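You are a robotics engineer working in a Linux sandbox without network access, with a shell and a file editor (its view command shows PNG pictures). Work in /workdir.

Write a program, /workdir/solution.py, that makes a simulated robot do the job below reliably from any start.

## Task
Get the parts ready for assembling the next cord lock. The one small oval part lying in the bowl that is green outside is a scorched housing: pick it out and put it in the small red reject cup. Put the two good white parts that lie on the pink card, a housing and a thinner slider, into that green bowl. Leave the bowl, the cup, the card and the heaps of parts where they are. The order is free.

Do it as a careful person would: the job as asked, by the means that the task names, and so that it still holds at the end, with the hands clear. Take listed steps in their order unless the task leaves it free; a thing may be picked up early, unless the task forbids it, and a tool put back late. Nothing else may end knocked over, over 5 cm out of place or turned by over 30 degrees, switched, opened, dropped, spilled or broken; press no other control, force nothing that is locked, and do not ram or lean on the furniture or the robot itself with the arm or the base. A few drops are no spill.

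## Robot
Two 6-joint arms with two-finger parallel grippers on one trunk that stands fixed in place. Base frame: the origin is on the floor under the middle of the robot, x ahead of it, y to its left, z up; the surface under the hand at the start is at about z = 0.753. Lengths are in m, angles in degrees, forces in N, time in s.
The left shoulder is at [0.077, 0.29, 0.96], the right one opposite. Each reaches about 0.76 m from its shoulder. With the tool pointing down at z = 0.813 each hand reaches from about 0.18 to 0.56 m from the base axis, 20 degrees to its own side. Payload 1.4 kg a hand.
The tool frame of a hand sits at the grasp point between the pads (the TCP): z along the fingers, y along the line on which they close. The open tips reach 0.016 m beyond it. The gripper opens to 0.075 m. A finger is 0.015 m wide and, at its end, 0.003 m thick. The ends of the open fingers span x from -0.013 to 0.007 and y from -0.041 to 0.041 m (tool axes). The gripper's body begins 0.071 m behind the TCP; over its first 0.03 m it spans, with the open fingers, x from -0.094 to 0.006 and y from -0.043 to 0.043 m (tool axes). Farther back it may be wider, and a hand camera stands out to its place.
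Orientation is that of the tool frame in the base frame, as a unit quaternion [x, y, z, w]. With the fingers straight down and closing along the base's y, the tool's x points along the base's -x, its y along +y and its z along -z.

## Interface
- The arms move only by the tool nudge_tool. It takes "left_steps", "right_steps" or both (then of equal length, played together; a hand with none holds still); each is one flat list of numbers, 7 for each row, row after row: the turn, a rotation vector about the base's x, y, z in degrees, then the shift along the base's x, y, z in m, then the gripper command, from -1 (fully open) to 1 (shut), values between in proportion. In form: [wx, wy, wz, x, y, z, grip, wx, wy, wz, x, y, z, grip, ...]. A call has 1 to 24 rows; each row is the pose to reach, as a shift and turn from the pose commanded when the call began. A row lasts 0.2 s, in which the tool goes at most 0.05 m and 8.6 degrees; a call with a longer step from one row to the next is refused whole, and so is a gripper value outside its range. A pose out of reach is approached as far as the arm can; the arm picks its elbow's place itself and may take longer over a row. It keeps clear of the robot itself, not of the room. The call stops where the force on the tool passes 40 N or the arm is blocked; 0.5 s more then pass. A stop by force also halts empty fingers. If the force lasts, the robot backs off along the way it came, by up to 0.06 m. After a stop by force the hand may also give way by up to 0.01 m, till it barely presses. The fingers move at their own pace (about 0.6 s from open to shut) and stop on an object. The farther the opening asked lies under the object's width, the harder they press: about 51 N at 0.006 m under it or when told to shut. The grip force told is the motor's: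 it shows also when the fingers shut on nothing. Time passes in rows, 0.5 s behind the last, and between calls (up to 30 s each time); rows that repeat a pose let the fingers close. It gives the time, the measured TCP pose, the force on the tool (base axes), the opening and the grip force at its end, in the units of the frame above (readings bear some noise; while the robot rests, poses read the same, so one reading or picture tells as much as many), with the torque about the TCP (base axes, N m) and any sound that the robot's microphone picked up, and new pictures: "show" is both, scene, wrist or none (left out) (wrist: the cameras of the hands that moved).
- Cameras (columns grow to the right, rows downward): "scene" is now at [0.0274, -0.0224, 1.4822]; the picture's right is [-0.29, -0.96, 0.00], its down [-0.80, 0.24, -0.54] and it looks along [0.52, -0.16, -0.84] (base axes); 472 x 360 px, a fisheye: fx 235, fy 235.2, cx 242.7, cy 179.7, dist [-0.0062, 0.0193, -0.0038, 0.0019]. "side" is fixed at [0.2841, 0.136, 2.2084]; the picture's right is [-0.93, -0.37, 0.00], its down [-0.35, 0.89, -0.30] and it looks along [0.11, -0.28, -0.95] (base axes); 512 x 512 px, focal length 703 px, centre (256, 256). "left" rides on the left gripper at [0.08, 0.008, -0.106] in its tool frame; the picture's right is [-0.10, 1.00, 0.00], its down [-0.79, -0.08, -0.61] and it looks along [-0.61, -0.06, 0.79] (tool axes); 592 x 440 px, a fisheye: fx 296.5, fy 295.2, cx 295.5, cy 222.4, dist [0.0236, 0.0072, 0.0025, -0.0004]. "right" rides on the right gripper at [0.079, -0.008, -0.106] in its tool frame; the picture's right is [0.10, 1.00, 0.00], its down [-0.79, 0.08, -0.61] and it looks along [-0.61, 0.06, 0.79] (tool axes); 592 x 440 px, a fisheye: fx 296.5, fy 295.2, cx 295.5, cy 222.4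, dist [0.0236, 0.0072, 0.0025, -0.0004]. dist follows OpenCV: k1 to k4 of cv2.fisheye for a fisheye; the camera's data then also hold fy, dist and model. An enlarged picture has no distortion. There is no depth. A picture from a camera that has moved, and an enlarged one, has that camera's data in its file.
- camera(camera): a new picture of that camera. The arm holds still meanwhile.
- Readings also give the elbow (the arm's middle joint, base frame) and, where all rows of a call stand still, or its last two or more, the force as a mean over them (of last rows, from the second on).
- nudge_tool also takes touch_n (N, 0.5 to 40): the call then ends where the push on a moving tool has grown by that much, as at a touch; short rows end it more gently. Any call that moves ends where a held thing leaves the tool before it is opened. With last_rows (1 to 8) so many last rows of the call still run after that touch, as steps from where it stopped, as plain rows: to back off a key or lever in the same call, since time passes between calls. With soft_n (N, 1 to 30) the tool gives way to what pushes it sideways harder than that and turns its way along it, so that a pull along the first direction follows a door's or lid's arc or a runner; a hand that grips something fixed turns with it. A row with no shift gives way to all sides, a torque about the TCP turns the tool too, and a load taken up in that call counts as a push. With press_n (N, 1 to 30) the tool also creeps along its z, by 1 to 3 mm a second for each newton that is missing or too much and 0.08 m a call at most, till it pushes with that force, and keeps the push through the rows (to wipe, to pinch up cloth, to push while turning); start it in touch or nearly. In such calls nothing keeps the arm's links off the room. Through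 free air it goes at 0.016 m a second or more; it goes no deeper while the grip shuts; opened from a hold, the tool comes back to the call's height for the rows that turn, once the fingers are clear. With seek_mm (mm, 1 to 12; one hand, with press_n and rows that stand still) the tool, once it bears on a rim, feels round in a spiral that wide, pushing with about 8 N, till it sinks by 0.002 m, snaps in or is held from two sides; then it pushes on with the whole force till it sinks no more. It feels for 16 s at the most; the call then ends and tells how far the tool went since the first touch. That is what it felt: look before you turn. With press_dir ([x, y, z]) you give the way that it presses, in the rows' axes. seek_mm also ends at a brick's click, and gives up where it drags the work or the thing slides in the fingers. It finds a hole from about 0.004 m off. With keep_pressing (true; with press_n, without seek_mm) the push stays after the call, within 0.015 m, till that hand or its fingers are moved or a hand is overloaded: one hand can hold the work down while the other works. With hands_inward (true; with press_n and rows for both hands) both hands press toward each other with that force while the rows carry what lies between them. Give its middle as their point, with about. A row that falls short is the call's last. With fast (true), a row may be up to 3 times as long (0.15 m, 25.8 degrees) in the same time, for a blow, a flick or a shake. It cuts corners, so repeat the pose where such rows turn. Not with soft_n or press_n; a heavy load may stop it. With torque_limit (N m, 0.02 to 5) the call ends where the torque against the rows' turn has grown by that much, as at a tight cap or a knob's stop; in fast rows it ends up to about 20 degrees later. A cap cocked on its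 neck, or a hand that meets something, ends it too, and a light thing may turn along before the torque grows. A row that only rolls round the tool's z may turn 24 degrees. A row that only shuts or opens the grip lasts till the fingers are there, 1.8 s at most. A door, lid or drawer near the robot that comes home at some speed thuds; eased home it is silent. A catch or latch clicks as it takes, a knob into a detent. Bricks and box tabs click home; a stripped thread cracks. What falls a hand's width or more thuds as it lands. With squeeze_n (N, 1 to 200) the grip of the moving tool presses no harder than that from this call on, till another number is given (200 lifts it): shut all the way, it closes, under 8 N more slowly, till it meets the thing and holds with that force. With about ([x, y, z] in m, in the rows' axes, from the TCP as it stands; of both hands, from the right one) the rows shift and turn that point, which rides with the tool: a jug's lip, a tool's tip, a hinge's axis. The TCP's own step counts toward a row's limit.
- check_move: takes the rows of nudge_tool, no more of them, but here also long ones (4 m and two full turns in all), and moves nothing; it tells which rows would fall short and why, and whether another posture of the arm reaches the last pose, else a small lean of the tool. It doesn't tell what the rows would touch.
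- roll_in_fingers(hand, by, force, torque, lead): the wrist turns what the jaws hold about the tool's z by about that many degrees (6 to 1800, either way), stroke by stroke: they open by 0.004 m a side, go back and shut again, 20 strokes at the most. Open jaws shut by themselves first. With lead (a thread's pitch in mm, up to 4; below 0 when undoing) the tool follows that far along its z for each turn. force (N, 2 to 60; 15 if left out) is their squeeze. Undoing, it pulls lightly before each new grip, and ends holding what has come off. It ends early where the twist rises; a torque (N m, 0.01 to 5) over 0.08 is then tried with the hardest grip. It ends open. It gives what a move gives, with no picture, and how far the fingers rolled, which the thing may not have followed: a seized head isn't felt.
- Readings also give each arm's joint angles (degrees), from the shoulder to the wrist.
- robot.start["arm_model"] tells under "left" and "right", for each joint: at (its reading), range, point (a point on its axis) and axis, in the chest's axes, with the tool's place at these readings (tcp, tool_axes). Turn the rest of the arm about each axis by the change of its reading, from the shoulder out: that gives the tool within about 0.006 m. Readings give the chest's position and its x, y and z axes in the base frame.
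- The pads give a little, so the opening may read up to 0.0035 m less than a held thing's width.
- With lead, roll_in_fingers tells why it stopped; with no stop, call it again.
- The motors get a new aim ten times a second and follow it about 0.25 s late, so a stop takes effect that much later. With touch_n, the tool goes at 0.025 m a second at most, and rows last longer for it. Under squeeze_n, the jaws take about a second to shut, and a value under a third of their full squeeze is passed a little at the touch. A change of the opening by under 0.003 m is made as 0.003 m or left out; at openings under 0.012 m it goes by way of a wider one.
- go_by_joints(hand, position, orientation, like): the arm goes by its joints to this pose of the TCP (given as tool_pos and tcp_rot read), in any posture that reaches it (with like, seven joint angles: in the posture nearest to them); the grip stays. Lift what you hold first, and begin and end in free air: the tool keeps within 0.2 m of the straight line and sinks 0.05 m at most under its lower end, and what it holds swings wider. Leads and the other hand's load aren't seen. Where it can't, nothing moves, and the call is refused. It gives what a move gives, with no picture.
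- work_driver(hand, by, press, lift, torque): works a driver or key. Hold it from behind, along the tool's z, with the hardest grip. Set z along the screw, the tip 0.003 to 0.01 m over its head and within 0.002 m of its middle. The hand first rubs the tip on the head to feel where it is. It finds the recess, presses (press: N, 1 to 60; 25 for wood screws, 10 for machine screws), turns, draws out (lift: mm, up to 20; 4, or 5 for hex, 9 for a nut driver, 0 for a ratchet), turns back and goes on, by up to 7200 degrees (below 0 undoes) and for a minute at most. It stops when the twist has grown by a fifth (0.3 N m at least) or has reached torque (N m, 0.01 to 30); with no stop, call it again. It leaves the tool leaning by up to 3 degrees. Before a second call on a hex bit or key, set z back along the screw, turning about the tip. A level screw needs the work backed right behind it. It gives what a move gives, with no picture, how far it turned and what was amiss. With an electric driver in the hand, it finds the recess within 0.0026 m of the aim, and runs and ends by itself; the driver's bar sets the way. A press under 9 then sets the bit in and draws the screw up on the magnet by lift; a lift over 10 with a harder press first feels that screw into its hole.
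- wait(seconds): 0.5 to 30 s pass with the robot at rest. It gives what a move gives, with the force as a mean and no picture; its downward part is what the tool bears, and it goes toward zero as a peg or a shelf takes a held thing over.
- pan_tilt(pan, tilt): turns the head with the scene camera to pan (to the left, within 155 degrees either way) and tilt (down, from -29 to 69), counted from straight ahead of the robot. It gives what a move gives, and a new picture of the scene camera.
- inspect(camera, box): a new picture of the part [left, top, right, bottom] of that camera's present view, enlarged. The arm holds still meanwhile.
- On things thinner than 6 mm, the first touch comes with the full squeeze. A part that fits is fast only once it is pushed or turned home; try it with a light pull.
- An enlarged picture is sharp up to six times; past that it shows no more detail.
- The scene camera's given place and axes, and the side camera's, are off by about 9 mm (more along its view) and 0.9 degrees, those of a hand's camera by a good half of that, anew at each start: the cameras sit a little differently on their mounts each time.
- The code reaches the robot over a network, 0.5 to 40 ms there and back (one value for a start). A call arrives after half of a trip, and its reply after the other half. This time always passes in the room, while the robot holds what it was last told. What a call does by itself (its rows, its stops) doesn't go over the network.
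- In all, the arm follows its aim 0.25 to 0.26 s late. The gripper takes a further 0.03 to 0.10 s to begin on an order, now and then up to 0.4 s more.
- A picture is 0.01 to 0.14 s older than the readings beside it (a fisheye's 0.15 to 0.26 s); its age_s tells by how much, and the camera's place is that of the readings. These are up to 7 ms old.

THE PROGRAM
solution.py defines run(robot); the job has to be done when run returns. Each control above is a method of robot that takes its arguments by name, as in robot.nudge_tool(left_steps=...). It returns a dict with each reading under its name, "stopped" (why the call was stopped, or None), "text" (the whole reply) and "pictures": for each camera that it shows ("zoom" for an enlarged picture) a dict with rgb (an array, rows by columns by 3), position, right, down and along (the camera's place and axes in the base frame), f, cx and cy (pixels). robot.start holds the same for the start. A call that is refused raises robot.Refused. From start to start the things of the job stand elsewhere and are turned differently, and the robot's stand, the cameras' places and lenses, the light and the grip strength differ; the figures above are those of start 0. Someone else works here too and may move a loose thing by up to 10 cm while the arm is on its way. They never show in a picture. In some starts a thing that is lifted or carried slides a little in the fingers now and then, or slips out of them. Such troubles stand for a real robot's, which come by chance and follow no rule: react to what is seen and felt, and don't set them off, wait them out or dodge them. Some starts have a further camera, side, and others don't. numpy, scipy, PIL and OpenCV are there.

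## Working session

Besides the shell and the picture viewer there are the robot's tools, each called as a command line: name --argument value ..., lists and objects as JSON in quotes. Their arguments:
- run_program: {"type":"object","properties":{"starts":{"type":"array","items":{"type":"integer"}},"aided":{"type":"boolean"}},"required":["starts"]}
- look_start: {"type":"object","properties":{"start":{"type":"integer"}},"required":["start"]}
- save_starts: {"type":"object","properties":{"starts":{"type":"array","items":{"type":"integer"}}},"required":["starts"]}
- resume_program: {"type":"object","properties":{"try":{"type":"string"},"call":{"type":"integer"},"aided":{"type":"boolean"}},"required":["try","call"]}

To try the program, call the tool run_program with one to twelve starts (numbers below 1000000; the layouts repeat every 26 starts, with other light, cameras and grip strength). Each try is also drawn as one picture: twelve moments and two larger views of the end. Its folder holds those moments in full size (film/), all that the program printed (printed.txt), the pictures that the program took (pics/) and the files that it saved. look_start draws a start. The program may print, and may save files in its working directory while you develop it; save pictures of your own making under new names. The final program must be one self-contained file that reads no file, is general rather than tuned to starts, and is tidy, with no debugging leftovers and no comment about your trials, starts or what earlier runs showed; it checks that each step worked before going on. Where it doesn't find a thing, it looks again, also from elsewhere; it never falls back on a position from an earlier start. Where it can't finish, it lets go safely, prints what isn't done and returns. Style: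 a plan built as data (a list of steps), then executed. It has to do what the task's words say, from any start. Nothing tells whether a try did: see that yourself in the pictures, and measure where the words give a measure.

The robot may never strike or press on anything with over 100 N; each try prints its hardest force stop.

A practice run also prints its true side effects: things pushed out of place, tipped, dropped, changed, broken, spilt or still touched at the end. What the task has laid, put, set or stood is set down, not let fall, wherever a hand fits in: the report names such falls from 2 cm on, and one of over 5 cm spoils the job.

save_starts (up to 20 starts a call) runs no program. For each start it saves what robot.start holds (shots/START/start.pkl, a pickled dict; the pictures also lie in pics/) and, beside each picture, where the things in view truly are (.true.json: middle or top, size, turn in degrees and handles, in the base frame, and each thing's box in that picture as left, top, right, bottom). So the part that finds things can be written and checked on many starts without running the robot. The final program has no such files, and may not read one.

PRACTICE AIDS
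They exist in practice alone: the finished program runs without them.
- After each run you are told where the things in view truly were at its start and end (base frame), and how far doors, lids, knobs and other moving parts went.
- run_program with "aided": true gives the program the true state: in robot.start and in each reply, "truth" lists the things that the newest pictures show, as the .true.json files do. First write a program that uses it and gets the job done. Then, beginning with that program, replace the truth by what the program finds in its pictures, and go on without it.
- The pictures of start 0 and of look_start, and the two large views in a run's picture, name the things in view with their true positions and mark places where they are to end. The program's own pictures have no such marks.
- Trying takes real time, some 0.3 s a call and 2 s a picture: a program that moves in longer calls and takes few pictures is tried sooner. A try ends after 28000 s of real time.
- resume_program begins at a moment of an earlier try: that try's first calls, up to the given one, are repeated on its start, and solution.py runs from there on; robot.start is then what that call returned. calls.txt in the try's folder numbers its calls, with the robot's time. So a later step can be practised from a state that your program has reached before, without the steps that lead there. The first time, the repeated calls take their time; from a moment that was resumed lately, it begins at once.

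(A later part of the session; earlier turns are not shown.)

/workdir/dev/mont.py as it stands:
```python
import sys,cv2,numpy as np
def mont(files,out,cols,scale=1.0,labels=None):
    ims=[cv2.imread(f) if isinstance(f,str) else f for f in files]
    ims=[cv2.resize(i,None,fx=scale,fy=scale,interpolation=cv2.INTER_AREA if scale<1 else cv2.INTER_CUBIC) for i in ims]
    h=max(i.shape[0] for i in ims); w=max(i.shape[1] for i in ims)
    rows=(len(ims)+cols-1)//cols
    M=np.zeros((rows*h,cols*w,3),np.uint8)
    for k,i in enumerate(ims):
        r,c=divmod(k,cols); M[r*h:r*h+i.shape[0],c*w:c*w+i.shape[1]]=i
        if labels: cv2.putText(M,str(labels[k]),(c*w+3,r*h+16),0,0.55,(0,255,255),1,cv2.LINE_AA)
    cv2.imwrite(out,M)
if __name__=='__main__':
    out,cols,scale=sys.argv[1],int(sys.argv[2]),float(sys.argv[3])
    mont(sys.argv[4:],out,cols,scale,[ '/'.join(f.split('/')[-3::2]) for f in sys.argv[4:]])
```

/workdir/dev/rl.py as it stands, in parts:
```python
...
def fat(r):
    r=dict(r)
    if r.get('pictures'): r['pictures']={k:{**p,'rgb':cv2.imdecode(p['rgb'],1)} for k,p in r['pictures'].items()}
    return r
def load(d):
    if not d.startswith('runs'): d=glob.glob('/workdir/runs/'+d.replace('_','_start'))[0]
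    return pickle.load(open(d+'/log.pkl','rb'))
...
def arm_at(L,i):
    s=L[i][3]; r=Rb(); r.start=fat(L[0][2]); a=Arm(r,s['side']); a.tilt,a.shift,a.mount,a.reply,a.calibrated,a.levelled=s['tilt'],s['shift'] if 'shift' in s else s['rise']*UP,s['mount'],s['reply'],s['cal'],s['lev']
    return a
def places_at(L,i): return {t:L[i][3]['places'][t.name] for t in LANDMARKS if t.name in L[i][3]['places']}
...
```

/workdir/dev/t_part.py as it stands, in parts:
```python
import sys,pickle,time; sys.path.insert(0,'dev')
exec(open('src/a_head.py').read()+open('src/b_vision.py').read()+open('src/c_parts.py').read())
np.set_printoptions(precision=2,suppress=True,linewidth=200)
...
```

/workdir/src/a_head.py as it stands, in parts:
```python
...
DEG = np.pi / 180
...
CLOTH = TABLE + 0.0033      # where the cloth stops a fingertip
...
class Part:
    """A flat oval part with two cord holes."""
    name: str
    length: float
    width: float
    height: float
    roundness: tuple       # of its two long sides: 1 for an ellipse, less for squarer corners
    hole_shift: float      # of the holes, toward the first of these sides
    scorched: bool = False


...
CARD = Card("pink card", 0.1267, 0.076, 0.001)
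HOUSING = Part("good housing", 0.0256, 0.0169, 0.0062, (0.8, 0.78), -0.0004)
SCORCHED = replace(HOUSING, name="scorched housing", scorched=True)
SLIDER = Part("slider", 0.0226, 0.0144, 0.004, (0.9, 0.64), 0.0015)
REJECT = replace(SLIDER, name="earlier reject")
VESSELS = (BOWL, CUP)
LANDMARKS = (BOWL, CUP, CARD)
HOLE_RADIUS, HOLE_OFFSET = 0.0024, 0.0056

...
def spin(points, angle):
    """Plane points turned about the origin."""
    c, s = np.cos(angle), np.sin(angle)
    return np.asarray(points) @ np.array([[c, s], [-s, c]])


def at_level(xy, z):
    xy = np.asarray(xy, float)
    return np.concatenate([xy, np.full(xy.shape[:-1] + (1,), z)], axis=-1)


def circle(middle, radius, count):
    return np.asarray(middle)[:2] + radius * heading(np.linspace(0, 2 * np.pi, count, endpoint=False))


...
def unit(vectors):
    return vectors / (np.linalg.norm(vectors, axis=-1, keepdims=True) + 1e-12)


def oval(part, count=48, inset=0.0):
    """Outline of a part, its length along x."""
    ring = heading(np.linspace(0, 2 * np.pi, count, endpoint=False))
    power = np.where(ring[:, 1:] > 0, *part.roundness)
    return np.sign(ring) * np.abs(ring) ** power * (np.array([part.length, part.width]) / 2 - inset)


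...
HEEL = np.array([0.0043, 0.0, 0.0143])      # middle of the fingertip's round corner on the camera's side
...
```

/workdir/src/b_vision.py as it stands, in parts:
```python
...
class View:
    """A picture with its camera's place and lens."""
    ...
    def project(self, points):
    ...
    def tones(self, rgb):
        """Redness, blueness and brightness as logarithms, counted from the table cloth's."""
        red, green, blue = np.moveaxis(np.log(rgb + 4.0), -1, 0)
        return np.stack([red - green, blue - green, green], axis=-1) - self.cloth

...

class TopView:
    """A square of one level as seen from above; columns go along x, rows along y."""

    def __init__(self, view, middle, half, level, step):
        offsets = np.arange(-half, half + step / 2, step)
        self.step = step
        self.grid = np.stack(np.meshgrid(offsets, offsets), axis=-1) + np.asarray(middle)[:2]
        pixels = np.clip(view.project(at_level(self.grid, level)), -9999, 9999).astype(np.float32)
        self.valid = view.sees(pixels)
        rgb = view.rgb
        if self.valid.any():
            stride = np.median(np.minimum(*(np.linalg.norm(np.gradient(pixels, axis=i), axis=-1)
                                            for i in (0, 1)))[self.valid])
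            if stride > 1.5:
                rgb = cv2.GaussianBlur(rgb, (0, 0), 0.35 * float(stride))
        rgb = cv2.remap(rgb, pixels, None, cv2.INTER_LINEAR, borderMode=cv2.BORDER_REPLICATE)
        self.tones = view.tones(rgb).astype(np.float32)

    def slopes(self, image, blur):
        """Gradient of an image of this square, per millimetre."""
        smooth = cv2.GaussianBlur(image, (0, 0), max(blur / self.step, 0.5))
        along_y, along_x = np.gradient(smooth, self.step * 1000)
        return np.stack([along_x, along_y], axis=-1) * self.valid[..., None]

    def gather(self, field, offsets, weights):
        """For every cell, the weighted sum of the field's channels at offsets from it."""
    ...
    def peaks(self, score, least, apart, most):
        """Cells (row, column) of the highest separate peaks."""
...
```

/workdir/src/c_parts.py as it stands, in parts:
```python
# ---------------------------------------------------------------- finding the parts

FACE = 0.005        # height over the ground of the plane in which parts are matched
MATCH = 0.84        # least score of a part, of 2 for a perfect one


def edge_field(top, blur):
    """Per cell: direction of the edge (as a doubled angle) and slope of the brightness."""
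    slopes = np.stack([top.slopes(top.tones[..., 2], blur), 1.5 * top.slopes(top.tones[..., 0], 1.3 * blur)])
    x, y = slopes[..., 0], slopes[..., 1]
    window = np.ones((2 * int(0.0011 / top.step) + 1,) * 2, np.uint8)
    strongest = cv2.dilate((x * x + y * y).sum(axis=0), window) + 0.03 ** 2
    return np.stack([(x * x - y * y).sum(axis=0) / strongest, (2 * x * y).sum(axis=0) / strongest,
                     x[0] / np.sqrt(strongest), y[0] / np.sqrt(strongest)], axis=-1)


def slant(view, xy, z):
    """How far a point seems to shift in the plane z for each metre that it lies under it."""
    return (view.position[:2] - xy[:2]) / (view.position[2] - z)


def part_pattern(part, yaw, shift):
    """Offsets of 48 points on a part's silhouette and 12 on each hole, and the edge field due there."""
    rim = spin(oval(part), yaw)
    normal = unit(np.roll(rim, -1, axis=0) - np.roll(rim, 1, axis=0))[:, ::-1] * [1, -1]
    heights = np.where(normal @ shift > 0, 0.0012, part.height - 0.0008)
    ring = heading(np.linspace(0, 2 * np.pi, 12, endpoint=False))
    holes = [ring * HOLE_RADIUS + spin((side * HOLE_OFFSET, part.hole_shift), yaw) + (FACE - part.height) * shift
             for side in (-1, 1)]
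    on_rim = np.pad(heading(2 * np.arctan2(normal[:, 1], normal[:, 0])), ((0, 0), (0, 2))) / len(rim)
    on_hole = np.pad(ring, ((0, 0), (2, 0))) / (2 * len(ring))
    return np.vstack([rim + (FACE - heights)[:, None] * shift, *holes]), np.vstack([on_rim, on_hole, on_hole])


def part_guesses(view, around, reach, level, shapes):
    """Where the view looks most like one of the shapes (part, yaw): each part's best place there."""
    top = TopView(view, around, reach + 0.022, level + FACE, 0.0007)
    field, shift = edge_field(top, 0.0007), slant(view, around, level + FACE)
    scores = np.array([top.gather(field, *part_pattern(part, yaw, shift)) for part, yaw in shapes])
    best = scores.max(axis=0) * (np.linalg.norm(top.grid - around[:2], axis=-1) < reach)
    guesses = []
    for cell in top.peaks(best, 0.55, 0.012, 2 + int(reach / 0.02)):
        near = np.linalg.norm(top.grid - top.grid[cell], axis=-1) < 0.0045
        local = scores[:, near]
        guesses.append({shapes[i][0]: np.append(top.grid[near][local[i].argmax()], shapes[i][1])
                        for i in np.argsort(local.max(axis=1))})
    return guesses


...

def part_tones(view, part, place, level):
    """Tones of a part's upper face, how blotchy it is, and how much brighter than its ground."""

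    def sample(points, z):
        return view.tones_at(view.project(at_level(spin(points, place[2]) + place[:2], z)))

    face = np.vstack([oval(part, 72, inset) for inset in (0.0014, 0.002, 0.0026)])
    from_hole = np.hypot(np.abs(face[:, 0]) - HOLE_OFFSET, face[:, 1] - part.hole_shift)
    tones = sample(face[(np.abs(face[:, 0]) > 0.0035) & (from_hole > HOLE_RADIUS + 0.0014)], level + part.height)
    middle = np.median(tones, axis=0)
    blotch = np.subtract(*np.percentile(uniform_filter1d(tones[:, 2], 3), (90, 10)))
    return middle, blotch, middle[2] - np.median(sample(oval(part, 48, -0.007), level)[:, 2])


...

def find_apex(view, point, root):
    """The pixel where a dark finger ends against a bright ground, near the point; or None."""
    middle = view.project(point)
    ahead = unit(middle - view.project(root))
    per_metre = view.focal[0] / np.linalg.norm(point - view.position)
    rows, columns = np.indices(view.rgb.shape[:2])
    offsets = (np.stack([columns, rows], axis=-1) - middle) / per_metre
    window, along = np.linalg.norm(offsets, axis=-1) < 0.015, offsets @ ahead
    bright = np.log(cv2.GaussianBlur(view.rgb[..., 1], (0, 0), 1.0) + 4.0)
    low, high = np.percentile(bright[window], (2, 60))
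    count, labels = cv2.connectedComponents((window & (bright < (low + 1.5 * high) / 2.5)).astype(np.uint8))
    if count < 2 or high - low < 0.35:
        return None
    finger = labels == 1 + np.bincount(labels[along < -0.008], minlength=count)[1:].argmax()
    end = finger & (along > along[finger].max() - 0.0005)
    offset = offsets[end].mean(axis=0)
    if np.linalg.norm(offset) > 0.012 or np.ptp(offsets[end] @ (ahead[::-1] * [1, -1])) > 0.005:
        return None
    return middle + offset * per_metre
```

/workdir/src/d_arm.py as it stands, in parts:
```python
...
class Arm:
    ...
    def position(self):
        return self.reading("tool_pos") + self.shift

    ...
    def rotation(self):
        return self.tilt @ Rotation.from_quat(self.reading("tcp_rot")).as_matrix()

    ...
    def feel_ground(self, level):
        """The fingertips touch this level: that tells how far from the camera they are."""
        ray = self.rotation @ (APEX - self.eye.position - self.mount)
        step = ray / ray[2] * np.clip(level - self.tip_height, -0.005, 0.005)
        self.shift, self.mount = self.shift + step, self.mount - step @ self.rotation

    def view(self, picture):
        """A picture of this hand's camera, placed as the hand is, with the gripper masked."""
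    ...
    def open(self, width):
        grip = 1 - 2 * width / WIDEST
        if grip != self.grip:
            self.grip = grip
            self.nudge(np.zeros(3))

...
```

View /workdir/dev/m1.png

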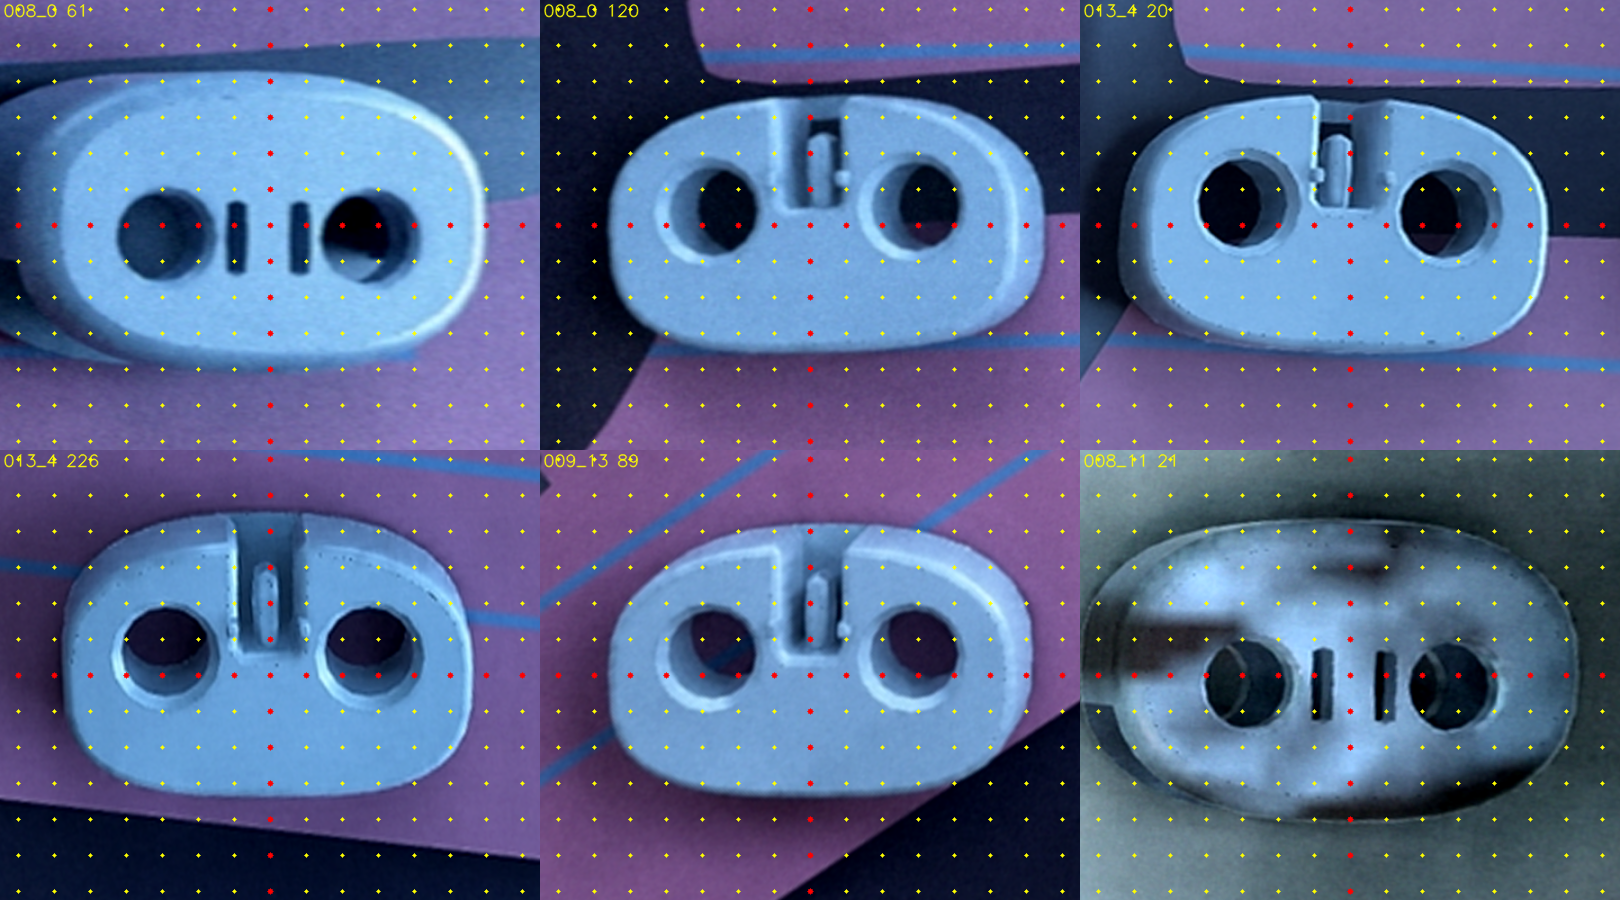

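```bash
cd /workdir && cp -r src src_bak1 && python - <<'P'
import re
def sub(f,a,b,n=1):
    s=open(f).read(); assert s.count(a)>=1,(f,a); s=s.replace(a,b) if n==0 else s.replace(a,b,n); open(f,'w').write(s)
sub('src/a_head.py','''    hole_shift: float      # of the holes, toward the first of these sides
''','''    bevel: float           # radius of its rounded upper and lower edges
    hole_shift: float      # of the holes, toward the first of these sides
    cuts: tuple            # dark slots in its face, as x from and to, y from and to
''')
sub('src/a_head.py','''HOUSING = Part("good housing", 0.0256, 0.0169, 0.0062, (0.8, 0.78), -0.0004)
''','''HOUSING = Part("good housing", 0.0256, 0.0169, 0.0062, (0.8, 0.78), 0.0013, -0.0005,
               ((-0.0023, -0.0012, -0.0025, 0.0015), (0.0012, 0.0023, -0.0025, 0.0015)))
''')
sub('src/a_head.py','''SLIDER = Part("slider", 0.0226, 0.0144, 0.004, (0.9, 0.64), 0.0015)
''','''SLIDER = Part("slider", 0.0226, 0.0144, 0.004, (0.9, 0.64), 0.0005, 0.0009, ((-0.0017, 0.0017, 0.001, 0.007),))
''')
sub('src/a_head.py','HOLE_RADIUS, HOLE_OFFSET = 0.0024, 0.0056','HOLE_RADIUS, HOLE_OFFSET, HOLE_DEPTH = 0.0024, 0.0056, 0.0003')
sub('src/b_vision.py','''class TopView:
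    """A square of one level as seen from above; columns go along x, rows along y."""

    def __init__(self, view, middle, half, level, step):
        offsets = np.arange(-half, half + step / 2, step)
        self.step = step
        self.grid = np.stack(np.meshgrid(offsets, offsets), axis=-1) + np.asarray(middle)[:2]
        pixels = np.clip(view.project(at_level(self.grid, level)), -9999, 9999).astype(np.float32)
''','''class Sheet:
    """A view redrawn on a square in space, level unless other axes are given for columns and rows."""

    def __init__(self, view, middle, half, level, step, axes=np.eye(3)):
        offsets = np.arange(-half, half + step / 2, step)
        offsets, middle = np.stack(np.meshgrid(offsets, offsets), axis=-1), at_level(middle[:2], level)
        self.step, self.half, self.axes, self.camera = step, half, axes, view.position
        self.grid, self.middle = offsets + middle[:2], axes @ (middle - view.position)
        pixels = np.clip(view.project(middle + offsets @ axes[:2]), -9999, 9999).astype(np.float32)
''')
sub('src/b_vision.py','''    def slopes(self, image, blur):''','''    def flatten(self, points):
        """Where points in space show on this square, counted from its middle."""
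        rays = (points - self.camera) @ self.axes.T
        return rays[..., :2] * self.middle[2] / rays[..., 2:] - self.middle[:2]

    def slopes(self, image, blur):''')
sub('src/b_vision.py','TopView(','Sheet(',0)
s=open('src/c_parts.py').read()
tail=s[s.index('def find_apex'):]
open('src/c_parts.py','w').write('''# ---------------------------------------------------------------- finding the parts

FACE = 0.005        # height over the ground of the plane in which parts are sought
MATCH = 0.84        # least score of a part, of 2.5 for a perfect one


def edge_field(sheet, blur):
    """Per cell: direction of the edge (as a doubled angle) and slope of the brightness."""
    slopes = np.stack([sheet.slopes(sheet.tones[..., 2], blur), 1.5 * sheet.slopes(sheet.tones[..., 0], 1.3 * blur)])
    x, y = slopes[..., 0], slopes[..., 1]
    window = np.ones((2 * int((0.0004 + blur) / sheet.step) + 1,) * 2, np.uint8)
    strongest = cv2.dilate((x * x + y * y).sum(axis=0), window) + 0.03 ** 2
    return np.stack([(x * x - y * y).sum(axis=0) / strongest, (2 * x * y).sum(axis=0) / strongest,
                     x[0] / np.sqrt(strongest), y[0] / np.sqrt(strongest)], axis=-1)


def slant(view, xy, z):
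    """How far a point seems to shift in the plane z for each metre that it lies under it."""
    return (view.position[:2] - xy[:2]) / (view.position[2] - z)


@cache
def part_edges(part):
    """Points with outward normals: 48 on a part's rim, 12 on each hole and 12 on its cuts."""
    rim, ring = oval(part), circle((0, 0), 1.0, 12)
    points = [rim] + [ring * HOLE_RADIUS + (side * HOLE_OFFSET, part.hole_shift) for side in (-1, 1)]
    normals = [unit(np.roll(rim, -1, axis=0) - np.roll(rim, 1, axis=0))[:, ::-1] * [1, -1], ring, ring]
    for left, right, low, high in part.cuts:
        for y in np.linspace(low, high, 6 // len(part.cuts) + 2)[1:-1]:
            points.append([(left, y), (right, y)])
            normals.append([(-1.0, 0.0), (1.0, 0.0)])
    return np.vstack(points), np.vstack(normals)


def part_pattern(sheet, part, place):
    """Where the edges of a part at (x, y, yaw, level) show on a sheet, and the edge field due there."""
    points, normals = (spin(each, place[2]) for each in part_edges(part))
    points = at_level(points + place[:2], place[3] + part.height - HOLE_DEPTH)
    toward = sheet.camera - points[:48]
    graze = np.arctan2(-np.sum(normals[:48] * toward[:, :2], axis=1), toward[:, 2])
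    points[:48, :2] -= part.bevel * (1 - np.cos(graze))[:, None] * normals[:48]
    points[:48, 2] = place[3] + np.where(graze > 0, part.height - part.bevel, part.bevel) + part.bevel * np.sin(graze)
    offsets = sheet.flatten(points)
    x, y = unit(sheet.flatten(points + at_level(normals[:, ::-1] * [-1e-4, 1e-4], 0.0)) - offsets).T
    weights = np.stack([y * y - x * x, -2 * x * y, y, -x], axis=1)
    weights[:48] *= np.array([1, 1, 0, 0]) / 48
    weights[48:] *= np.array([0, 0, 1, 1]) / 24
    return offsets, weights


def part_guesses(view, around, reach, level, shapes):
    """Where the view looks most like one of the shapes (part, yaw): each part's best place there."""
    top = Sheet(view, around, reach + 0.022, level + FACE, 0.0007)
    field = edge_field(top, 0.0007)
    scores = np.array([top.gather(field, *part_pattern(top, part, (*around[:2], yaw, level))) for part, yaw in shapes])
    best = scores.max(axis=0) * (np.linalg.norm(top.grid - around[:2], axis=-1) < reach)
    guesses = []
    for cell in top.peaks(best, 0.5, 0.012, 2 + int(reach / 0.02)):
        near = np.linalg.norm(top.grid - top.grid[cell], axis=-1) < 0.0045
        local = scores[:, near]
        guesses.append({shapes[i][0]: np.append(top.grid[near][local[i].argmax()], shapes[i][1])
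                        for i in np.argsort(local.max(axis=1))})
    return guesses


def facing_sheet(view, xy, level):
    """The view round a part, on a square that faces the camera."""
    toward = unit(view.position - at_level(xy[:2], level + FACE))
    across = unit(np.cross(view.axes[:, 1], toward))
    return Sheet(view, xy, 0.022, level + FACE, 0.0002, np.array([across, np.cross(toward, across), toward]))


def part_votes(sheet, field, part, place):
    """How well a part's rim (of 1), its two holes and its cuts (of 0.5 each) match there."""
    offsets, weights = part_pattern(sheet, part, place)
    cells = ((offsets + sheet.half) / sheet.step).T[::-1]
    votes = sum(map_coordinates(field[..., i], cells, order=1) * weights[:, i] for i in range(4))
    return np.add.reduceat(votes, (0, 48, 60, 72))


def fit_part(view, part, guess, level):
    """How well a part matches near a guess, and its place (x, y, yaw, level) as its size tells it."""
    sheet = facing_sheet(view, guess, level)
    fields = [edge_field(sheet, blur) for blur in (0.0006, 0.00025)]
    outward = sheet.axes[2] / sheet.axes[2, 2]
    moves = np.zeros((4, 4))
    moves[:2, :2] = 0.0007 * (sheet.axes[:2, :2] - np.outer(sheet.axes[:2, 2], outward[:2]))
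    moves[2, 2], moves[3, [0, 1, 3]] = 5 * DEG, 0.002 * sheet.axes[2]
    fits = []
    for start in (np.append(guess, level), np.append(guess + np.append(spin((0, part.hole_shift), guess[2]), np.pi), level)):
        steps = np.zeros(4)
        for field in fields:
            steps = minimize(lambda each: 0.01 * each[3] ** 2 - part_votes(sheet, field, part, start + each @ moves).sum(),
                             steps, method="Nelder-Mead",
                             options={"initial_simplex": steps + np.eye(5, 4), "maxfev": 70}).x
        place = start + steps @ moves
        rim, *holes, cuts = part_votes(sheet, fields[-1], part, place)
        fits.append((min(rim + 2 * min(holes) + cuts, 6 * rim), place))
    return max(fits, key=lambda fit: fit[0])


'''+s[s.index('def part_tones'):])
P
cd dev && cat > mkset.py <<'P'
"""collect part views from logs into a pickle: (run, idx, view, near, places, track, touch, lean, heel, yaw)"""
from rl import *
out=[]
for r in sys.argv[2].split(','):
    L=load(r)
    for i in range(len(L)):
        s=L[i][3]
        if s and 'near' in s and L[i][0]=='inspect':
            a=arm_at(L,i); xy,reach,level=s['near']; touch='track' in s and a.tip_height-level<0.004
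            if touch and r<'016': a.feel_ground(max(level,CLOTH))
            pic=list(fat(L[i][2])['pictures'].values())[0]; v=a.view(pic); v.cloth=s['cloth']
            v.rgb=v.rgb.astype(np.float16)
            out.append(dict(r=r,i=i,v=v.__dict__,near=s['near'],places={t.name:p for t,p in places_at(L,i).items()},track=s.get('track'),touch=touch,lean=np.arccos(-a.rotation[2,2])/DEG,yaw=np.arctan2(*(-a.rotation[1::-1,0])),heel=(a.position+a.rotation@HEEL)[:2]))
pickle.dump(out,open(sys.argv[1],'wb')); print(len(out))
P
python mkset.py /tmp/set1.pkl 007_0,008_0,008_11,009_4,009_13,013_4,013_13; ls -la /tmp/set1.pkl; df -h /tmp | tail -1; free -g | head -2
```

```text
314
-rw-r--r-- 1 agent agent 770541026 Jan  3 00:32 /tmp/set1.pkl
/dev/vda        252G  3.3G   78G   5% /
               total        used        free      shared  buff/cache   available
Mem:               3           0           2           0           1           3
```

```bash
cd /workdir && rm /tmp/set1.pkl && python - <<'P'
def sub(f,a,b,n=1):
    s=open(f).read(); assert s.count(a)>=1,(f,a); s=s.replace(a,b) if n==0 else s.replace(a,b,n); open(f,'w').write(s)
s=open('src/c_parts.py').read()
a=s.index('def fit_part'); b=s.index('def part_tones')
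s=s[:a]+'''def fit_part(view, part, guess, level):
    """How well a part matches near a guess (x, y, yaw), and its place with the level that its size tells."""
    sheet = facing_sheet(view, guess, level)
    fields = [edge_field(sheet, blur) for blur in (0.0006, 0.00025)]
    moves, toward = np.zeros((4, 4)), sheet.axes[2]
    moves[:2, :2] = 0.0007 * (sheet.axes[:2, :2] - np.outer(sheet.axes[:2, 2], toward[:2] / toward[2]))
    moves[2, 2], moves[3, [0, 1, 3]] = 5 * DEG, 0.002 * toward

    def misfit(steps, start, field):
        place = start + steps @ moves
        return ((place[3] - level) / 0.015) ** 2 - part_votes(sheet, field, part, place).sum()

    fits = []
    for flip in (0, 1):
        start = np.append(guess + flip * np.append(spin((0, 2 * part.hole_shift), guess[2]), np.pi), level)
        steps = np.zeros(4)
        for field in fields:
            steps = minimize(misfit, steps, (start, field), method="Nelder-Mead",
                             options={"initial_simplex": steps + np.eye(5, 4), "maxfev": 80}).x
        rim, *holes, cuts = part_votes(sheet, fields[-1], part, start + steps @ moves)
        fits.append((min(rim + 2 * min(holes) + cuts, 6 * rim), start + steps @ moves))
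    return max(fits, key=lambda fit: fit[0])


'''+s[b:]
open('src/c_parts.py','w').write(s)
P
cd dev && cat > mkset.py <<'P'
"""collect part views from logs into a pickle"""
from rl import *
def getview(c):
    v=View({**c['pic'],'rgb':cv2.imdecode(c['pic']['rgb'],1)}); v.position,v.axes,v.pivot,v.cloth=c['geo']; v.clear=np.unpackbits(c['clear'])[:v.clear.size].reshape(v.clear.shape); return v
def getplaces(c): return {t:c['places'][t.name] for t in LANDMARKS if t.name in c['places']}
BYNAME={p.name:p for p in (HOUSING,SCORCHED,SLIDER)}
def draw(c,v,part,pl,size=(460,360),half=0.018):
    im=cv2.imdecode(c['pic']['rgb'],1)[...,::-1]; sh=facing_sheet(v,pl,pl[3]); off,w=part_pattern(sh,part,pl)
    q=v.project(sh.camera+(sh.middle+at_level(off,0))@sh.axes); ce=q.mean(0); k=size[0]/2/(half*v.focal[0]/abs(sh.middle[2]))
    M=np.array([[k,0,size[0]/2-ce[0]*k],[0,k,size[1]/2-ce[1]*k]]); g=cv2.warpAffine(im,M,size,flags=cv2.INTER_CUBIC).astype(np.float32)
    g=np.clip(g/np.percentile(g,99.5)*255,0,255).astype(np.uint8)
    for p in q@M[:,:2].T+M[:,2]: cv2.circle(g,tuple(np.round(p*8).astype(int)),10,(0,0,255),-1,cv2.LINE_AA,3)
    return g
if __name__=='__main__':
  out=[]
  for r in sys.argv[2].split(','):
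    L=load(r)
    for i in range(len(L)):
        s=L[i][3]
        if s and 'near' in s and L[i][0]=='inspect':
            a=arm_at(L,i); xy,reach,level=s['near']; touch='track' in s and a.tip_height-level<0.004
            if touch and r<'016': a.feel_ground(max(level,CLOTH))
            pic=list(fat(L[i][2])['pictures'].values())[0]; v=a.view(pic); v.cloth=s['cloth']
            out.append(dict(r=r,i=i,pic=list(L[i][2]['pictures'].values())[0],geo=(v.position,v.axes,v.pivot,v.cloth),clear=np.packbits(v.clear),near=s['near'],places={t.name:p for t,p in places_at(L,i).items()},track=s.get('track'),touch=touch,lean=np.arccos(-a.rotation[2,2])/DEG,yaw=np.arctan2(*(-a.rotation[1::-1,0])),heel=(a.position+a.rotation@HEEL)[:2]))
  pickle.dump(out,open(sys.argv[1],'wb')); print(len(out))
P
python mkset.py /tmp/set1.pkl 007_0,008_0,008_11,009_4,009_13,013_4,013_13; ls -la /tmp/set1.pkl
cat > t_fit.py <<'P'
from mkset import *
S=pickle.load(open('/tmp/set1.pkl','rb')); ims=[];lab=[];keep=[]
for c in S:
    if not c['track']: continue
    v=getview(c); part=BYNAME[c['track'][0]]; xy,reach,level=c['near']; t=time.time()
    shapes = [(part, c['track'][1] + s * DEG) for s in range(-20, 21, 10)]
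    fits=sorted([fit_part(v,part,g[part],level) for g in part_guesses(v,xy,0.012,level,shapes)],key=lambda f:-f[0])
    if c['r'] in sys.argv[1]: print(c['r'],c['i'],part.name[:6],'T' if c['touch'] else 'h','%.0f'%c['lean'],*['%.2f %s dz %.1f |'%(sc,np.round(spin(pl[:2]-c['heel'],-c['yaw'])*1000,1),(pl[3]-level)*1000) for sc,pl in fits],'%.2fs'%(time.time()-t))
    if fits: keep.append((c['r'],c['i'],part.name,fits[0][0],fits[0][1]))
    if f"{c['r']}:{c['i']}" in sys.argv[2:] and fits: ims.append(draw(c,v,part,fits[0][1])); lab.append(f"{c['r']}:{c['i']}")
pickle.dump(keep,open('/tmp/fits.pkl','wb'))
if ims: mont(ims,'/workdir/dev/m1.png',3,1.0,lab)
P
python t_fit.py 008_0,008_11,009_4 008_0:26 008_0:68 008_0:126 008_11:82 008_11:128 008_11:132 008_11:200 009_4:167 009_4:191
```

```text
314
-rw-r--r-- 1 agent agent 160614449 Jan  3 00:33 /tmp/set1.pkl
008_0 20 scorch h 15 1.54 [2.6 3.1] dz 1.6 | 0.57 [-5.2  2.3] dz 0.6 | 0.14s
008_0 26 scorch T 15 1.41 [-0.9  3. ] dz 1.3 | 0.83 [-7.6  4.3] dz -2.5 | 0.14s
008_0 61 good h h 20 1.80 [ 1.2 -0.3] dz 1.4 | 0.51 [-7.1 -3.1] dz -1.0 | 0.14s
008_0 68 good h T 20 1.46 [-0.1  1.5] dz 0.4 | 0.53 [7.9 3.7] dz 0.4 | 0.13s
008_0 79 good h T 20 1.53 [ 3.2 -2.5] dz 0.5 | 0.08s
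008_0 120 slider h 0 1.85 [ 2.2 -2.6] dz 0.4 | 0.42 [13.2 -5. ] dz 0.3 | 0.13s
008_0 126 slider T 1 1.74 [4.4 2.5] dz -0.7 | 0.08s
008_0 144 slider h 15 1.67 [-0.3 -2.2] dz -0.7 | 0.34 [ 9.2 -1.7] dz 1.1 | 0.13s
008_0 150 slider T 15 1.53 [4.4 0.7] dz -0.1 | 0.45 [14.8  0.7] dz 1.4 | 0.13s
008_0 165 slider h 1 1.87 [ 4.1 -3.5] dz -0.1 | 0.41 [13.7  0.1] dz 1.1 | 0.13s
008_0 172 slider T 0 1.71 [ 5.1 -0.5] dz -0.9 | 0.40 [13.9  3. ] dz 1.1 | 0.13s
008_11 21 scorch h 1 1.64 [-0.9  0.4] dz 1.1 | 0.44 [9.1 2. ] dz 2.6 | 0.13s
008_11 28 scorch T 0 1.40 [4.4 1.5] dz 0.5 | 0.53 [14.7  3.5] dz 0.8 | 0.14s
008_11 76 good h h 40 1.74 [-2.4  0.8] dz 0.5 | 0.25 [-9.3 11.7] dz 2.6 | 0.14s
008_11 82 good h T 40 1.65 [ 0.4 -1.8] dz -0.5 | 0.08s
008_11 94 good h T 40 1.67 [ 5.6 -2.5] dz -0.4 | 0.08s
008_11 128 slider h 45 1.59 [1.1 0.2] dz -2.1 | 0.08s
008_11 132 slider T 44 1.54 [ 8.  -1.5] dz -0.3 | 0.08s
008_11 149 slider h 45 1.58 [-4.1  2. ] dz -0.2 | 0.08s
008_11 153 slider T 44 1.50 [22.1 -3.7] dz -2.5 | 0.08s
008_11 169 slider h 45 1.58 [-2.3  1.7] dz -0.3 | 0.45 [ 1.5 -9.5] dz -0.9 | 0.13s
008_11 175 slider T 45 1.49 [6.5 0.5] dz -0.4 | 0.08s
008_11 192 slider h 45 1.57 [4.2 0.9] dz -3.3 | 0.33 [-2.7 11.3] dz -0.0 | 0.13s
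008_11 200 slider T 45 1.45 [4.8 0.2] dz -1.3 | 0.08s
008_11 217 slider h 46 1.71 [-0.6  1.6] dz -2.5 | 0.08s
008_11 224 slider T 46 1.61 [13.   1.3] dz -3.6 | 0.08s
008_11 235 slider T 46 1.61 [8.3 2. ] dz -3.5 | 0.08s
009_4 21 slider h 10 1.63 [5.1 1.1] dz -0.2 | 0.29 [-7.8  3.7] dz 0.6 | 0.13s
009_4 27 slider T 10 1.56 [ 1.9 -0.1] dz -1.1 | 0.51 [10.5  1.7] dz 2.5 | 0.13s
009_4 38 slider T 10 1.53 [5.2 1.5] dz -1.2 | 0.56 [13.1  1.7] dz 2.7 | 0.13s
009_4 64 slider h 10 1.61 [ 2.6 -0.7] dz -1.0 | 0.20 [11.   0.4] dz 2.3 | 0.13s
009_4 70 slider T 10 1.38 [ 4.  -0.7] dz 1.4 | 0.29 [15.9  0.7] dz 1.5 | 0.13s
009_4 81 slider h 10 1.78 [ 2.8 -3.5] dz -0.2 | 0.08s
009_4 87 slider T 10 1.61 [5.6 1.3] dz -1.3 | 0.08s
009_4 98 slider h 0 1.76 [5.4 1.9] dz 0.7 | 0.61 [-5.1  5.4] dz -0.5 | 0.13s
009_4 105 slider T 0 1.62 [3.7 0.9] dz -0.4 | 0.43 [14.5  1.5] dz 0.9 | 0.14s
009_4 129 slider h 0 1.82 [3.7 3.1] dz 0.2 | 0.66 [-6.7  5. ] dz -1.6 | 0.13s
009_4 135 slider T 0 1.71 [6.1 1.5] dz -0.3 | 0.70 [-5.   1.7] dz -1.0 | 0.13s
009_4 161 slider h 25 1.55 [2.6 0.8] dz -1.5 | 0.60 [-10.9   2.6] dz 0.1 | 0.14s
009_4 167 slider T 25 1.37 [4.3 4.8] dz -2.5 | 0.66 [17.9 10.3] dz -1.6 | 0.14s
009_4 185 slider h 1 1.95 [ 1.9 -0.7] dz 0.2 | 0.44 [  1.9 -11.9] dz 0.7 | 0.13s
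009_4 191 slider T 1 1.89 [ 1.1 -0.1] dz -1.0 | 0.37 [ -1.2 -11.5] dz 0.8 | 0.14s
009_4 202 slider T 1 1.85 [4.2 0.2] dz -1.0 | 0.25 [  5.8 -10.5] dz -0.5 | 0.13s
```

View /workdir/dev/m1.png

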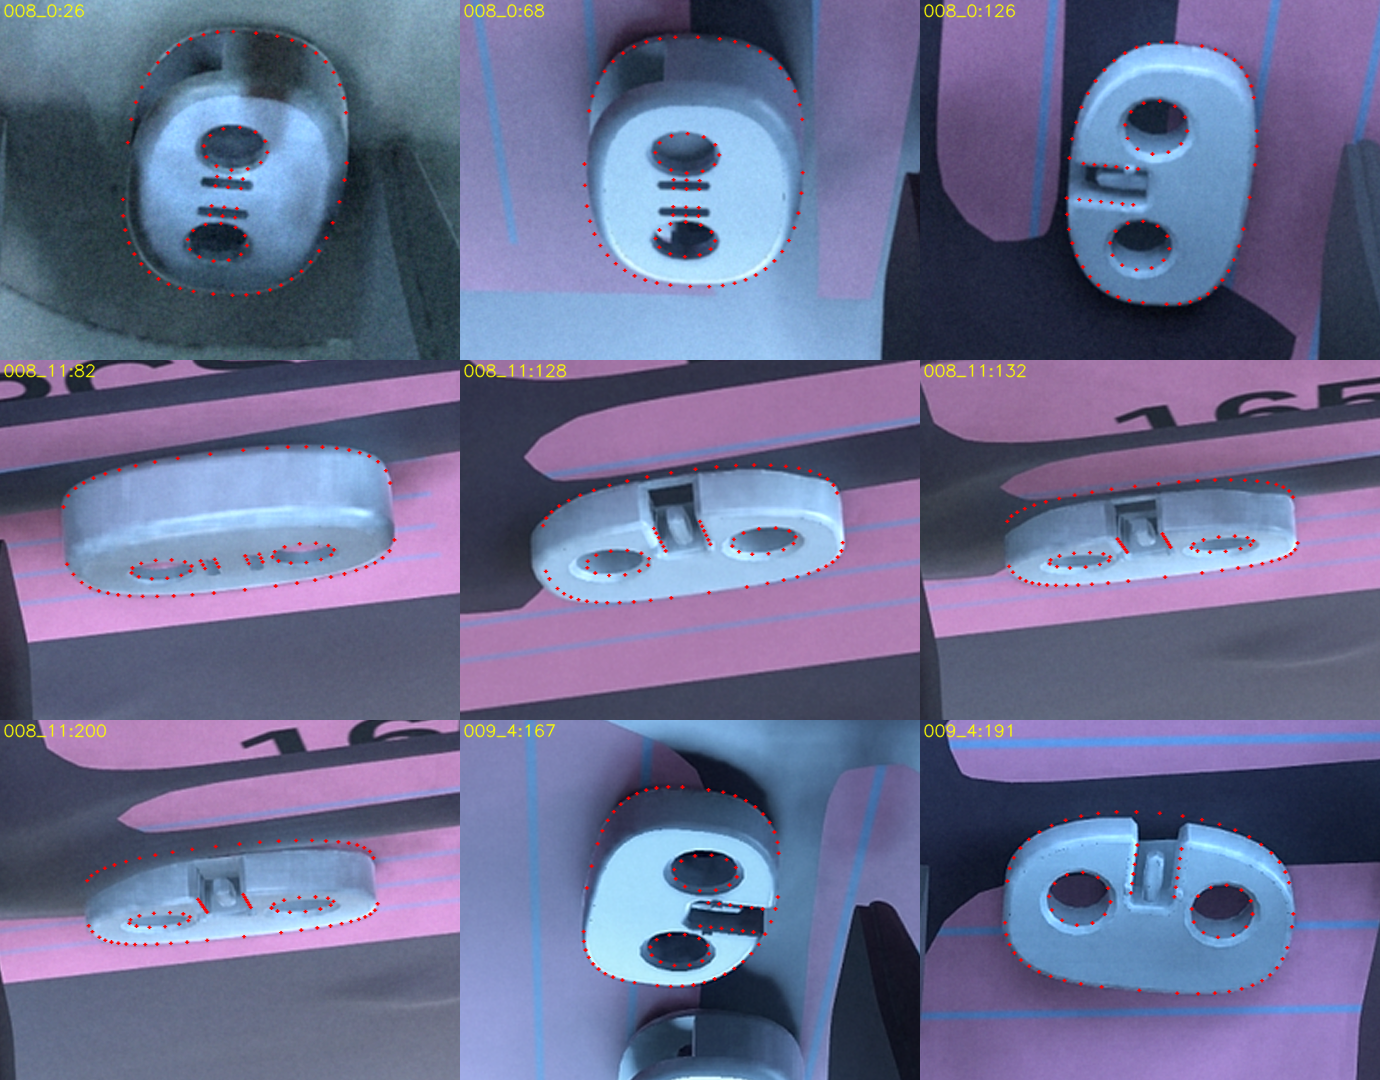

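```bash
cd /workdir/dev && cat > t_shape2.py <<'P'
from mkset import *
S={(c['r'],c['i']):c for c in pickle.load(open('/tmp/set1.pkl','rb'))}; K=pickle.load(open('/tmp/fits.pkl','rb'))
for base in (SLIDER,HOUSING):
    V=[]
    items=[k for k in K if (k[2]=='slider')==(base is SLIDER) and k[3]>1.3]
    if base is SLIDER: items=[k for n,k in enumerate(items) if k[0] in('008_11','009_4','009_13') and n%2==0 or n%5==0]
    for r,i,name,sc,pl in items:
        c=S[r,i]; v=getview(c); sh=facing_sheet(v,pl,pl[3]); V.append([c,sh,edge_field(sh,0.00025),pl.copy()])
    print(len(V))
    def mk(x):
        global HOLE_RADIUS,HOLE_DEPTH
        import mkset,rl
        rl.HOLE_RADIUS=0.0024+x[7]*1e-4; rl.HOLE_DEPTH=0.0003+x[8]*1e-4; part_edges.cache_clear()
        cuts=tuple((np.sign(l)*(abs(l)+x[9 if abs(l)>=abs(r) else 10]*1e-4),np.sign(r)*(abs(r)+x[9 if abs(r)>=abs(l) else 10]*1e-4),a,b) for l,r,a,b in base.cuts)
        return replace(base,length=base.length+x[0]*2e-4,width=base.width+x[1]*2e-4,height=base.height+x[2]*2e-4,roundness=(base.roundness[0]+x[3]*0.03,base.roundness[1]+x[4]*0.03),bevel=base.bevel+x[5]*2e-4,hole_shift=base.hole_shift+x[6]*1e-4,cuts=cuts)
    x=np.zeros(11)
    for it in range(8):
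        p=mk(x)
        for e in V:
            c,sh,F,pl=e; t=sh.axes[2]; M=np.zeros((4,4)); M[:2,:2]=0.0002*(sh.axes[:2,:2]-np.outer(sh.axes[:2,2],t[:2]/t[2])); M[2,2]=1.5*DEG; M[3,[0,1,3]]=0.001*t
            s=minimize(lambda s:-part_votes(sh,F,p,pl+s@M).sum(),np.zeros(4),method='Nelder-Mead',options={'initial_simplex':np.eye(5,4),'maxfev':100}).x; e[3]=pl+s@M
        f=lambda x:-np.mean([part_votes(sh,F,p_,pl).sum() for p_ in [mk(x)] for c,sh,F,pl in V])
        x=minimize(f,x,method='Nelder-Mead',options={'initial_simplex':x+np.eye(12,11),'maxfev':400}).x
    import rl
    p=mk(x); print(f(x),p,rl.HOLE_RADIUS,rl.HOLE_DEPTH)
    for c,sh,F,pl in V: print(c['r'],c['i'],'T' if c['touch'] else 'h','%.0f'%c['lean'],'dz %.1f'%((pl[3]-c['near'][2])*1000),'scale %.3f'%((sh.camera[2]-c['near'][2])/(sh.camera[2]-pl[3])),end=' | ')
    print()
P
time python t_shape2.py | sed 's/np.float64//g' | fold -w 220
```

```text
31
-1.8411243287120416 Part(name='slider', length=(0.023026755659539093), width=(0.014121621499548868), height=(0.004291869118823073), roundness=((0.8195868123260472), (0.6178871742921983)), bevel=(0.001394224193361078), ho
le_shift=(0.0008179088195907851), cuts=(((-0.0016378406215338177), (0.0016378406215338177), 0.001, 0.007),), scorched=False) 0.002377247154221088 0.0008328825794038754
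008_0 120 h 0 dz 1.0 scale 1.007 | 008_0 172 T 0 dz -0.2 scale 0.999 | 008_11 128 h 45 dz -1.2 scale 0.979 | 008_11 149 h 45 dz -1.8 scale 0.970 | 008_11 169 h 45 dz -2.4 scale 0.959 | 008_11 192 h 45 dz -1.3 scale 0.979
 | 008_11 217 h 46 dz -2.5 scale 0.960 | 008_11 224 T 46 dz -4.0 scale 0.884 | 008_11 235 T 46 dz -3.5 scale 0.905 | 009_4 27 T 10 dz -0.8 scale 0.993 | 009_4 64 h 10 dz -1.3 scale 0.991 | 009_4 81 h 10 dz 0.7 scale 1.00
5 | 009_4 98 h 0 dz 1.0 scale 1.007 | 009_4 105 T 0 dz -0.3 scale 0.997 | 009_4 129 h 0 dz 0.6 scale 1.004 | 009_4 161 h 25 dz -0.6 scale 0.994 | 009_4 185 h 1 dz 0.6 scale 1.004 | 009_4 202 T 1 dz -0.5 scale 0.996 | 009
_13 28 T 10 dz -1.0 scale 0.990 | 009_13 53 h 10 dz 0.4 scale 1.003 | 009_13 60 T 10 dz -1.0 scale 0.990 | 009_13 79 T 10 dz -1.1 scale 0.989 | 009_13 95 T 1 dz -0.6 scale 0.995 | 009_13 113 T 26 dz -0.8 scale 0.989 | 01
3_4 27 T 0 dz -1.7 scale 0.987 | 013_4 94 T 6 dz -1.6 scale 0.988 | 013_4 165 h 12 dz 1.1 scale 1.008 | 013_4 232 T 0 dz -0.7 scale 0.994 | 013_13 76 h 6 dz 1.1 scale 1.008 | 013_13 145 T 11 dz -0.5 scale 0.996 | 013_13 
234 h 12 dz 0.9 scale 1.007 | 
10
-1.733214113594539 Part(name='good housing', length=(0.02575327370050948), width=(0.016853562285247856), height=(0.006053522874872557), roundness=((0.7773472743469073), (0.8219731989125808)), bevel=(0.0013516098179253606
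), hole_shift=(-0.0007485945660077349), cuts=(((-0.002205066873121044), (-0.0011733454909165508), -0.0025, 0.0015), ((0.0011733454909165508), (0.002205066873121044), -0.0025, 0.0015)), scorched=False) 0.00237760152232786
7 0.00010551587857163508
008_0 20 h 15 dz 1.7 scale 1.014 | 008_0 26 T 15 dz 2.1 scale 1.021 | 008_0 61 h 20 dz 1.9 scale 1.017 | 008_0 68 T 20 dz 0.5 scale 1.006 | 008_0 79 T 20 dz 0.8 scale 1.009 | 008_11 21 h 1 dz 1.3 scale 1.009 | 008_11 28 
T 0 dz 0.1 scale 1.001 | 008_11 76 h 40 dz 0.6 scale 1.009 | 008_11 82 T 40 dz -0.4 scale 0.991 | 008_11 94 T 40 dz -0.3 scale 0.994 | 
real	0m24.715s
user	0m24.680s
sys	0m0.204s
```

```bash
cd /workdir/dev && sed -i 's/height=base.height+x\[2\]\*2e-4/height=base.height/; s/bevel=base.bevel+x\[5\]\*2e-4/bevel=base.bevel/; s/rl.HOLE_DEPTH=0.0003+x\[8\]\*1e-4/rl.HOLE_DEPTH=0.0003/' t_shape2.py && python t_shape2.py | sed 's/np.float64//g' | fold -w 220; grep -hE "calibrate|feel" ../runs/013_start4/notes.txt ../runs/013_start13/notes.txt | head -30; python - <<'P'
import pickle,numpy as np
L=pickle.load(open('/workdir/runs/013_start4/log.pkl','rb'))
m=L[0][2]['arm_model']['right']; print({k:np.round(v,3).tolist() for k,v in m.items() if k in('range','at')})
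P
```

```text
31
-1.7514153359829399 Part(name='slider', length=(0.022617645656847502), width=(0.01402997775083491), height=0.004, roundness=((0.8405157134869683), (0.6210827163975194)), bevel=0.0005, hole_shift=(0.0008760246531336868), 
cuts=(((-0.0017032358453023852), (0.0017032358453023852), 0.001, 0.007),), scorched=False) 0.0024126824086000026 0.0003
008_0 120 h 0 dz 0.7 scale 1.005 | 008_0 172 T 0 dz -0.8 scale 0.994 | 008_11 128 h 45 dz -2.4 scale 0.959 | 008_11 149 h 45 dz -0.0 scale 1.000 | 008_11 169 h 45 dz -0.3 scale 0.994 | 008_11 192 h 45 dz -3.4 scale 0.946
 | 008_11 217 h 46 dz -2.6 scale 0.958 | 008_11 224 T 46 dz -4.6 scale 0.872 | 008_11 235 T 46 dz -3.8 scale 0.896 | 009_4 27 T 10 dz -1.5 scale 0.987 | 009_4 64 h 10 dz 0.1 scale 1.000 | 009_4 81 h 10 dz -0.1 scale 1.00
0 | 009_4 98 h 0 dz 1.0 scale 1.007 | 009_4 105 T 0 dz -0.5 scale 0.996 | 009_4 129 h 0 dz 0.6 scale 1.004 | 009_4 161 h 25 dz -1.6 scale 0.985 | 009_4 185 h 1 dz -0.0 scale 1.000 | 009_4 202 T 1 dz -1.4 scale 0.989 | 00
9_13 28 T 10 dz -1.4 scale 0.986 | 009_13 53 h 10 dz -0.5 scale 0.996 | 009_13 60 T 10 dz -1.8 scale 0.982 | 009_13 79 T 10 dz -1.8 scale 0.982 | 009_13 95 T 1 dz -1.4 scale 0.988 | 009_13 113 T 26 dz -1.8 scale 0.976 | 
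013_4 27 T 0 dz -1.8 scale 0.986 | 013_4 94 T 6 dz -1.8 scale 0.987 | 013_4 165 h 12 dz 0.8 scale 1.006 | 013_4 232 T 0 dz -1.6 scale 0.988 | 013_13 76 h 6 dz 1.3 scale 1.009 | 013_13 145 T 11 dz -0.2 scale 0.999 | 013_1
3 234 h 12 dz 0.7 scale 1.006 | 
10
-1.714019981316595 Part(name='good housing', length=(0.025614118391083806), width=(0.016780483628658156), height=0.0062, roundness=((0.7791633516145313), (0.8320597271847383)), bevel=0.0013, hole_shift=(-0.00076309460808
98668), cuts=(((-0.002193180803595796), (-0.0011768996519035682), -0.0025, 0.0015), ((0.0011768996519035682), (0.002193180803595796), -0.0025, 0.0015)), scorched=False) 0.0023686052295571348 0.0003
008_0 20 h 15 dz 1.8 scale 1.015 | 008_0 26 T 15 dz 2.1 scale 1.021 | 008_0 61 h 20 dz 2.0 scale 1.018 | 008_0 68 T 20 dz 0.9 scale 1.010 | 008_0 79 T 20 dz 1.0 scale 1.011 | 008_11 21 h 1 dz 1.6 scale 1.012 | 008_11 28 
T 0 dz 0.4 scale 1.003 | 008_11 76 h 40 dz 0.5 scale 1.008 | 008_11 82 T 40 dz -0.5 scale 0.989 | 008_11 94 T 40 dz -0.4 scale 0.992 | 
 10  14.8 calibrate right True [ 0.3 -1.9 -3. ]
 26  35.9 feel [ 1.9 -2.1 -5.7]
 37  50.0 feel [ 1.9 -2.1 -5.6]
 66  85.3 feel [ 1.8 -2.1 -5.6]
 93 117.9 feel [ 1.5 -2.1 -5. ]
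129 166.7 feel [ 0.8 -2.  -3.8]
146 187.2 feel [ 2.  -2.1 -5.8]
174 221.7 feel [ 2.1 -2.2 -6. ]
192 243.2 feel [ 1.3 -2.  -4.7]
231 294.6 feel [ 2.2 -2.2 -6.2]
 10  16.9 calibrate right True [-5.4  0.1 11.5]
 27  38.7 feel [-5.5  0.1 11.8]
 55  72.6 feel [-5.2  0.  11.3]
 83 106.1 feel [-5.1  0.  11.1]
 92 117.3 feel [-4.8 -0.  10.6]
124 153.6 feel [-4.7 -0.  10.5]
144 175.2 feel [-5.1  0.  11.1]
157 189.9 feel [-4.8 -0.  10.6]
175 208.8 feel [-4.7 -0.  10.5]
203 242.3 feel [-5.  0. 11.]
241 293.7 feel [-5.4  0.1 11.6]
267 325.2 feel [-5.   0.  10.9]
{'at': [27.53, 9.37, 0.0, 91.2, 79.05, 89.47, 27.34], 'range': [[-148.0, 173.0], [-88.0, 118.0], [0.0, 0.0], [2.0, 175.0], [-88.0, 88.0], [2.0, 178.0], [-118.0, 118.0]]}
```

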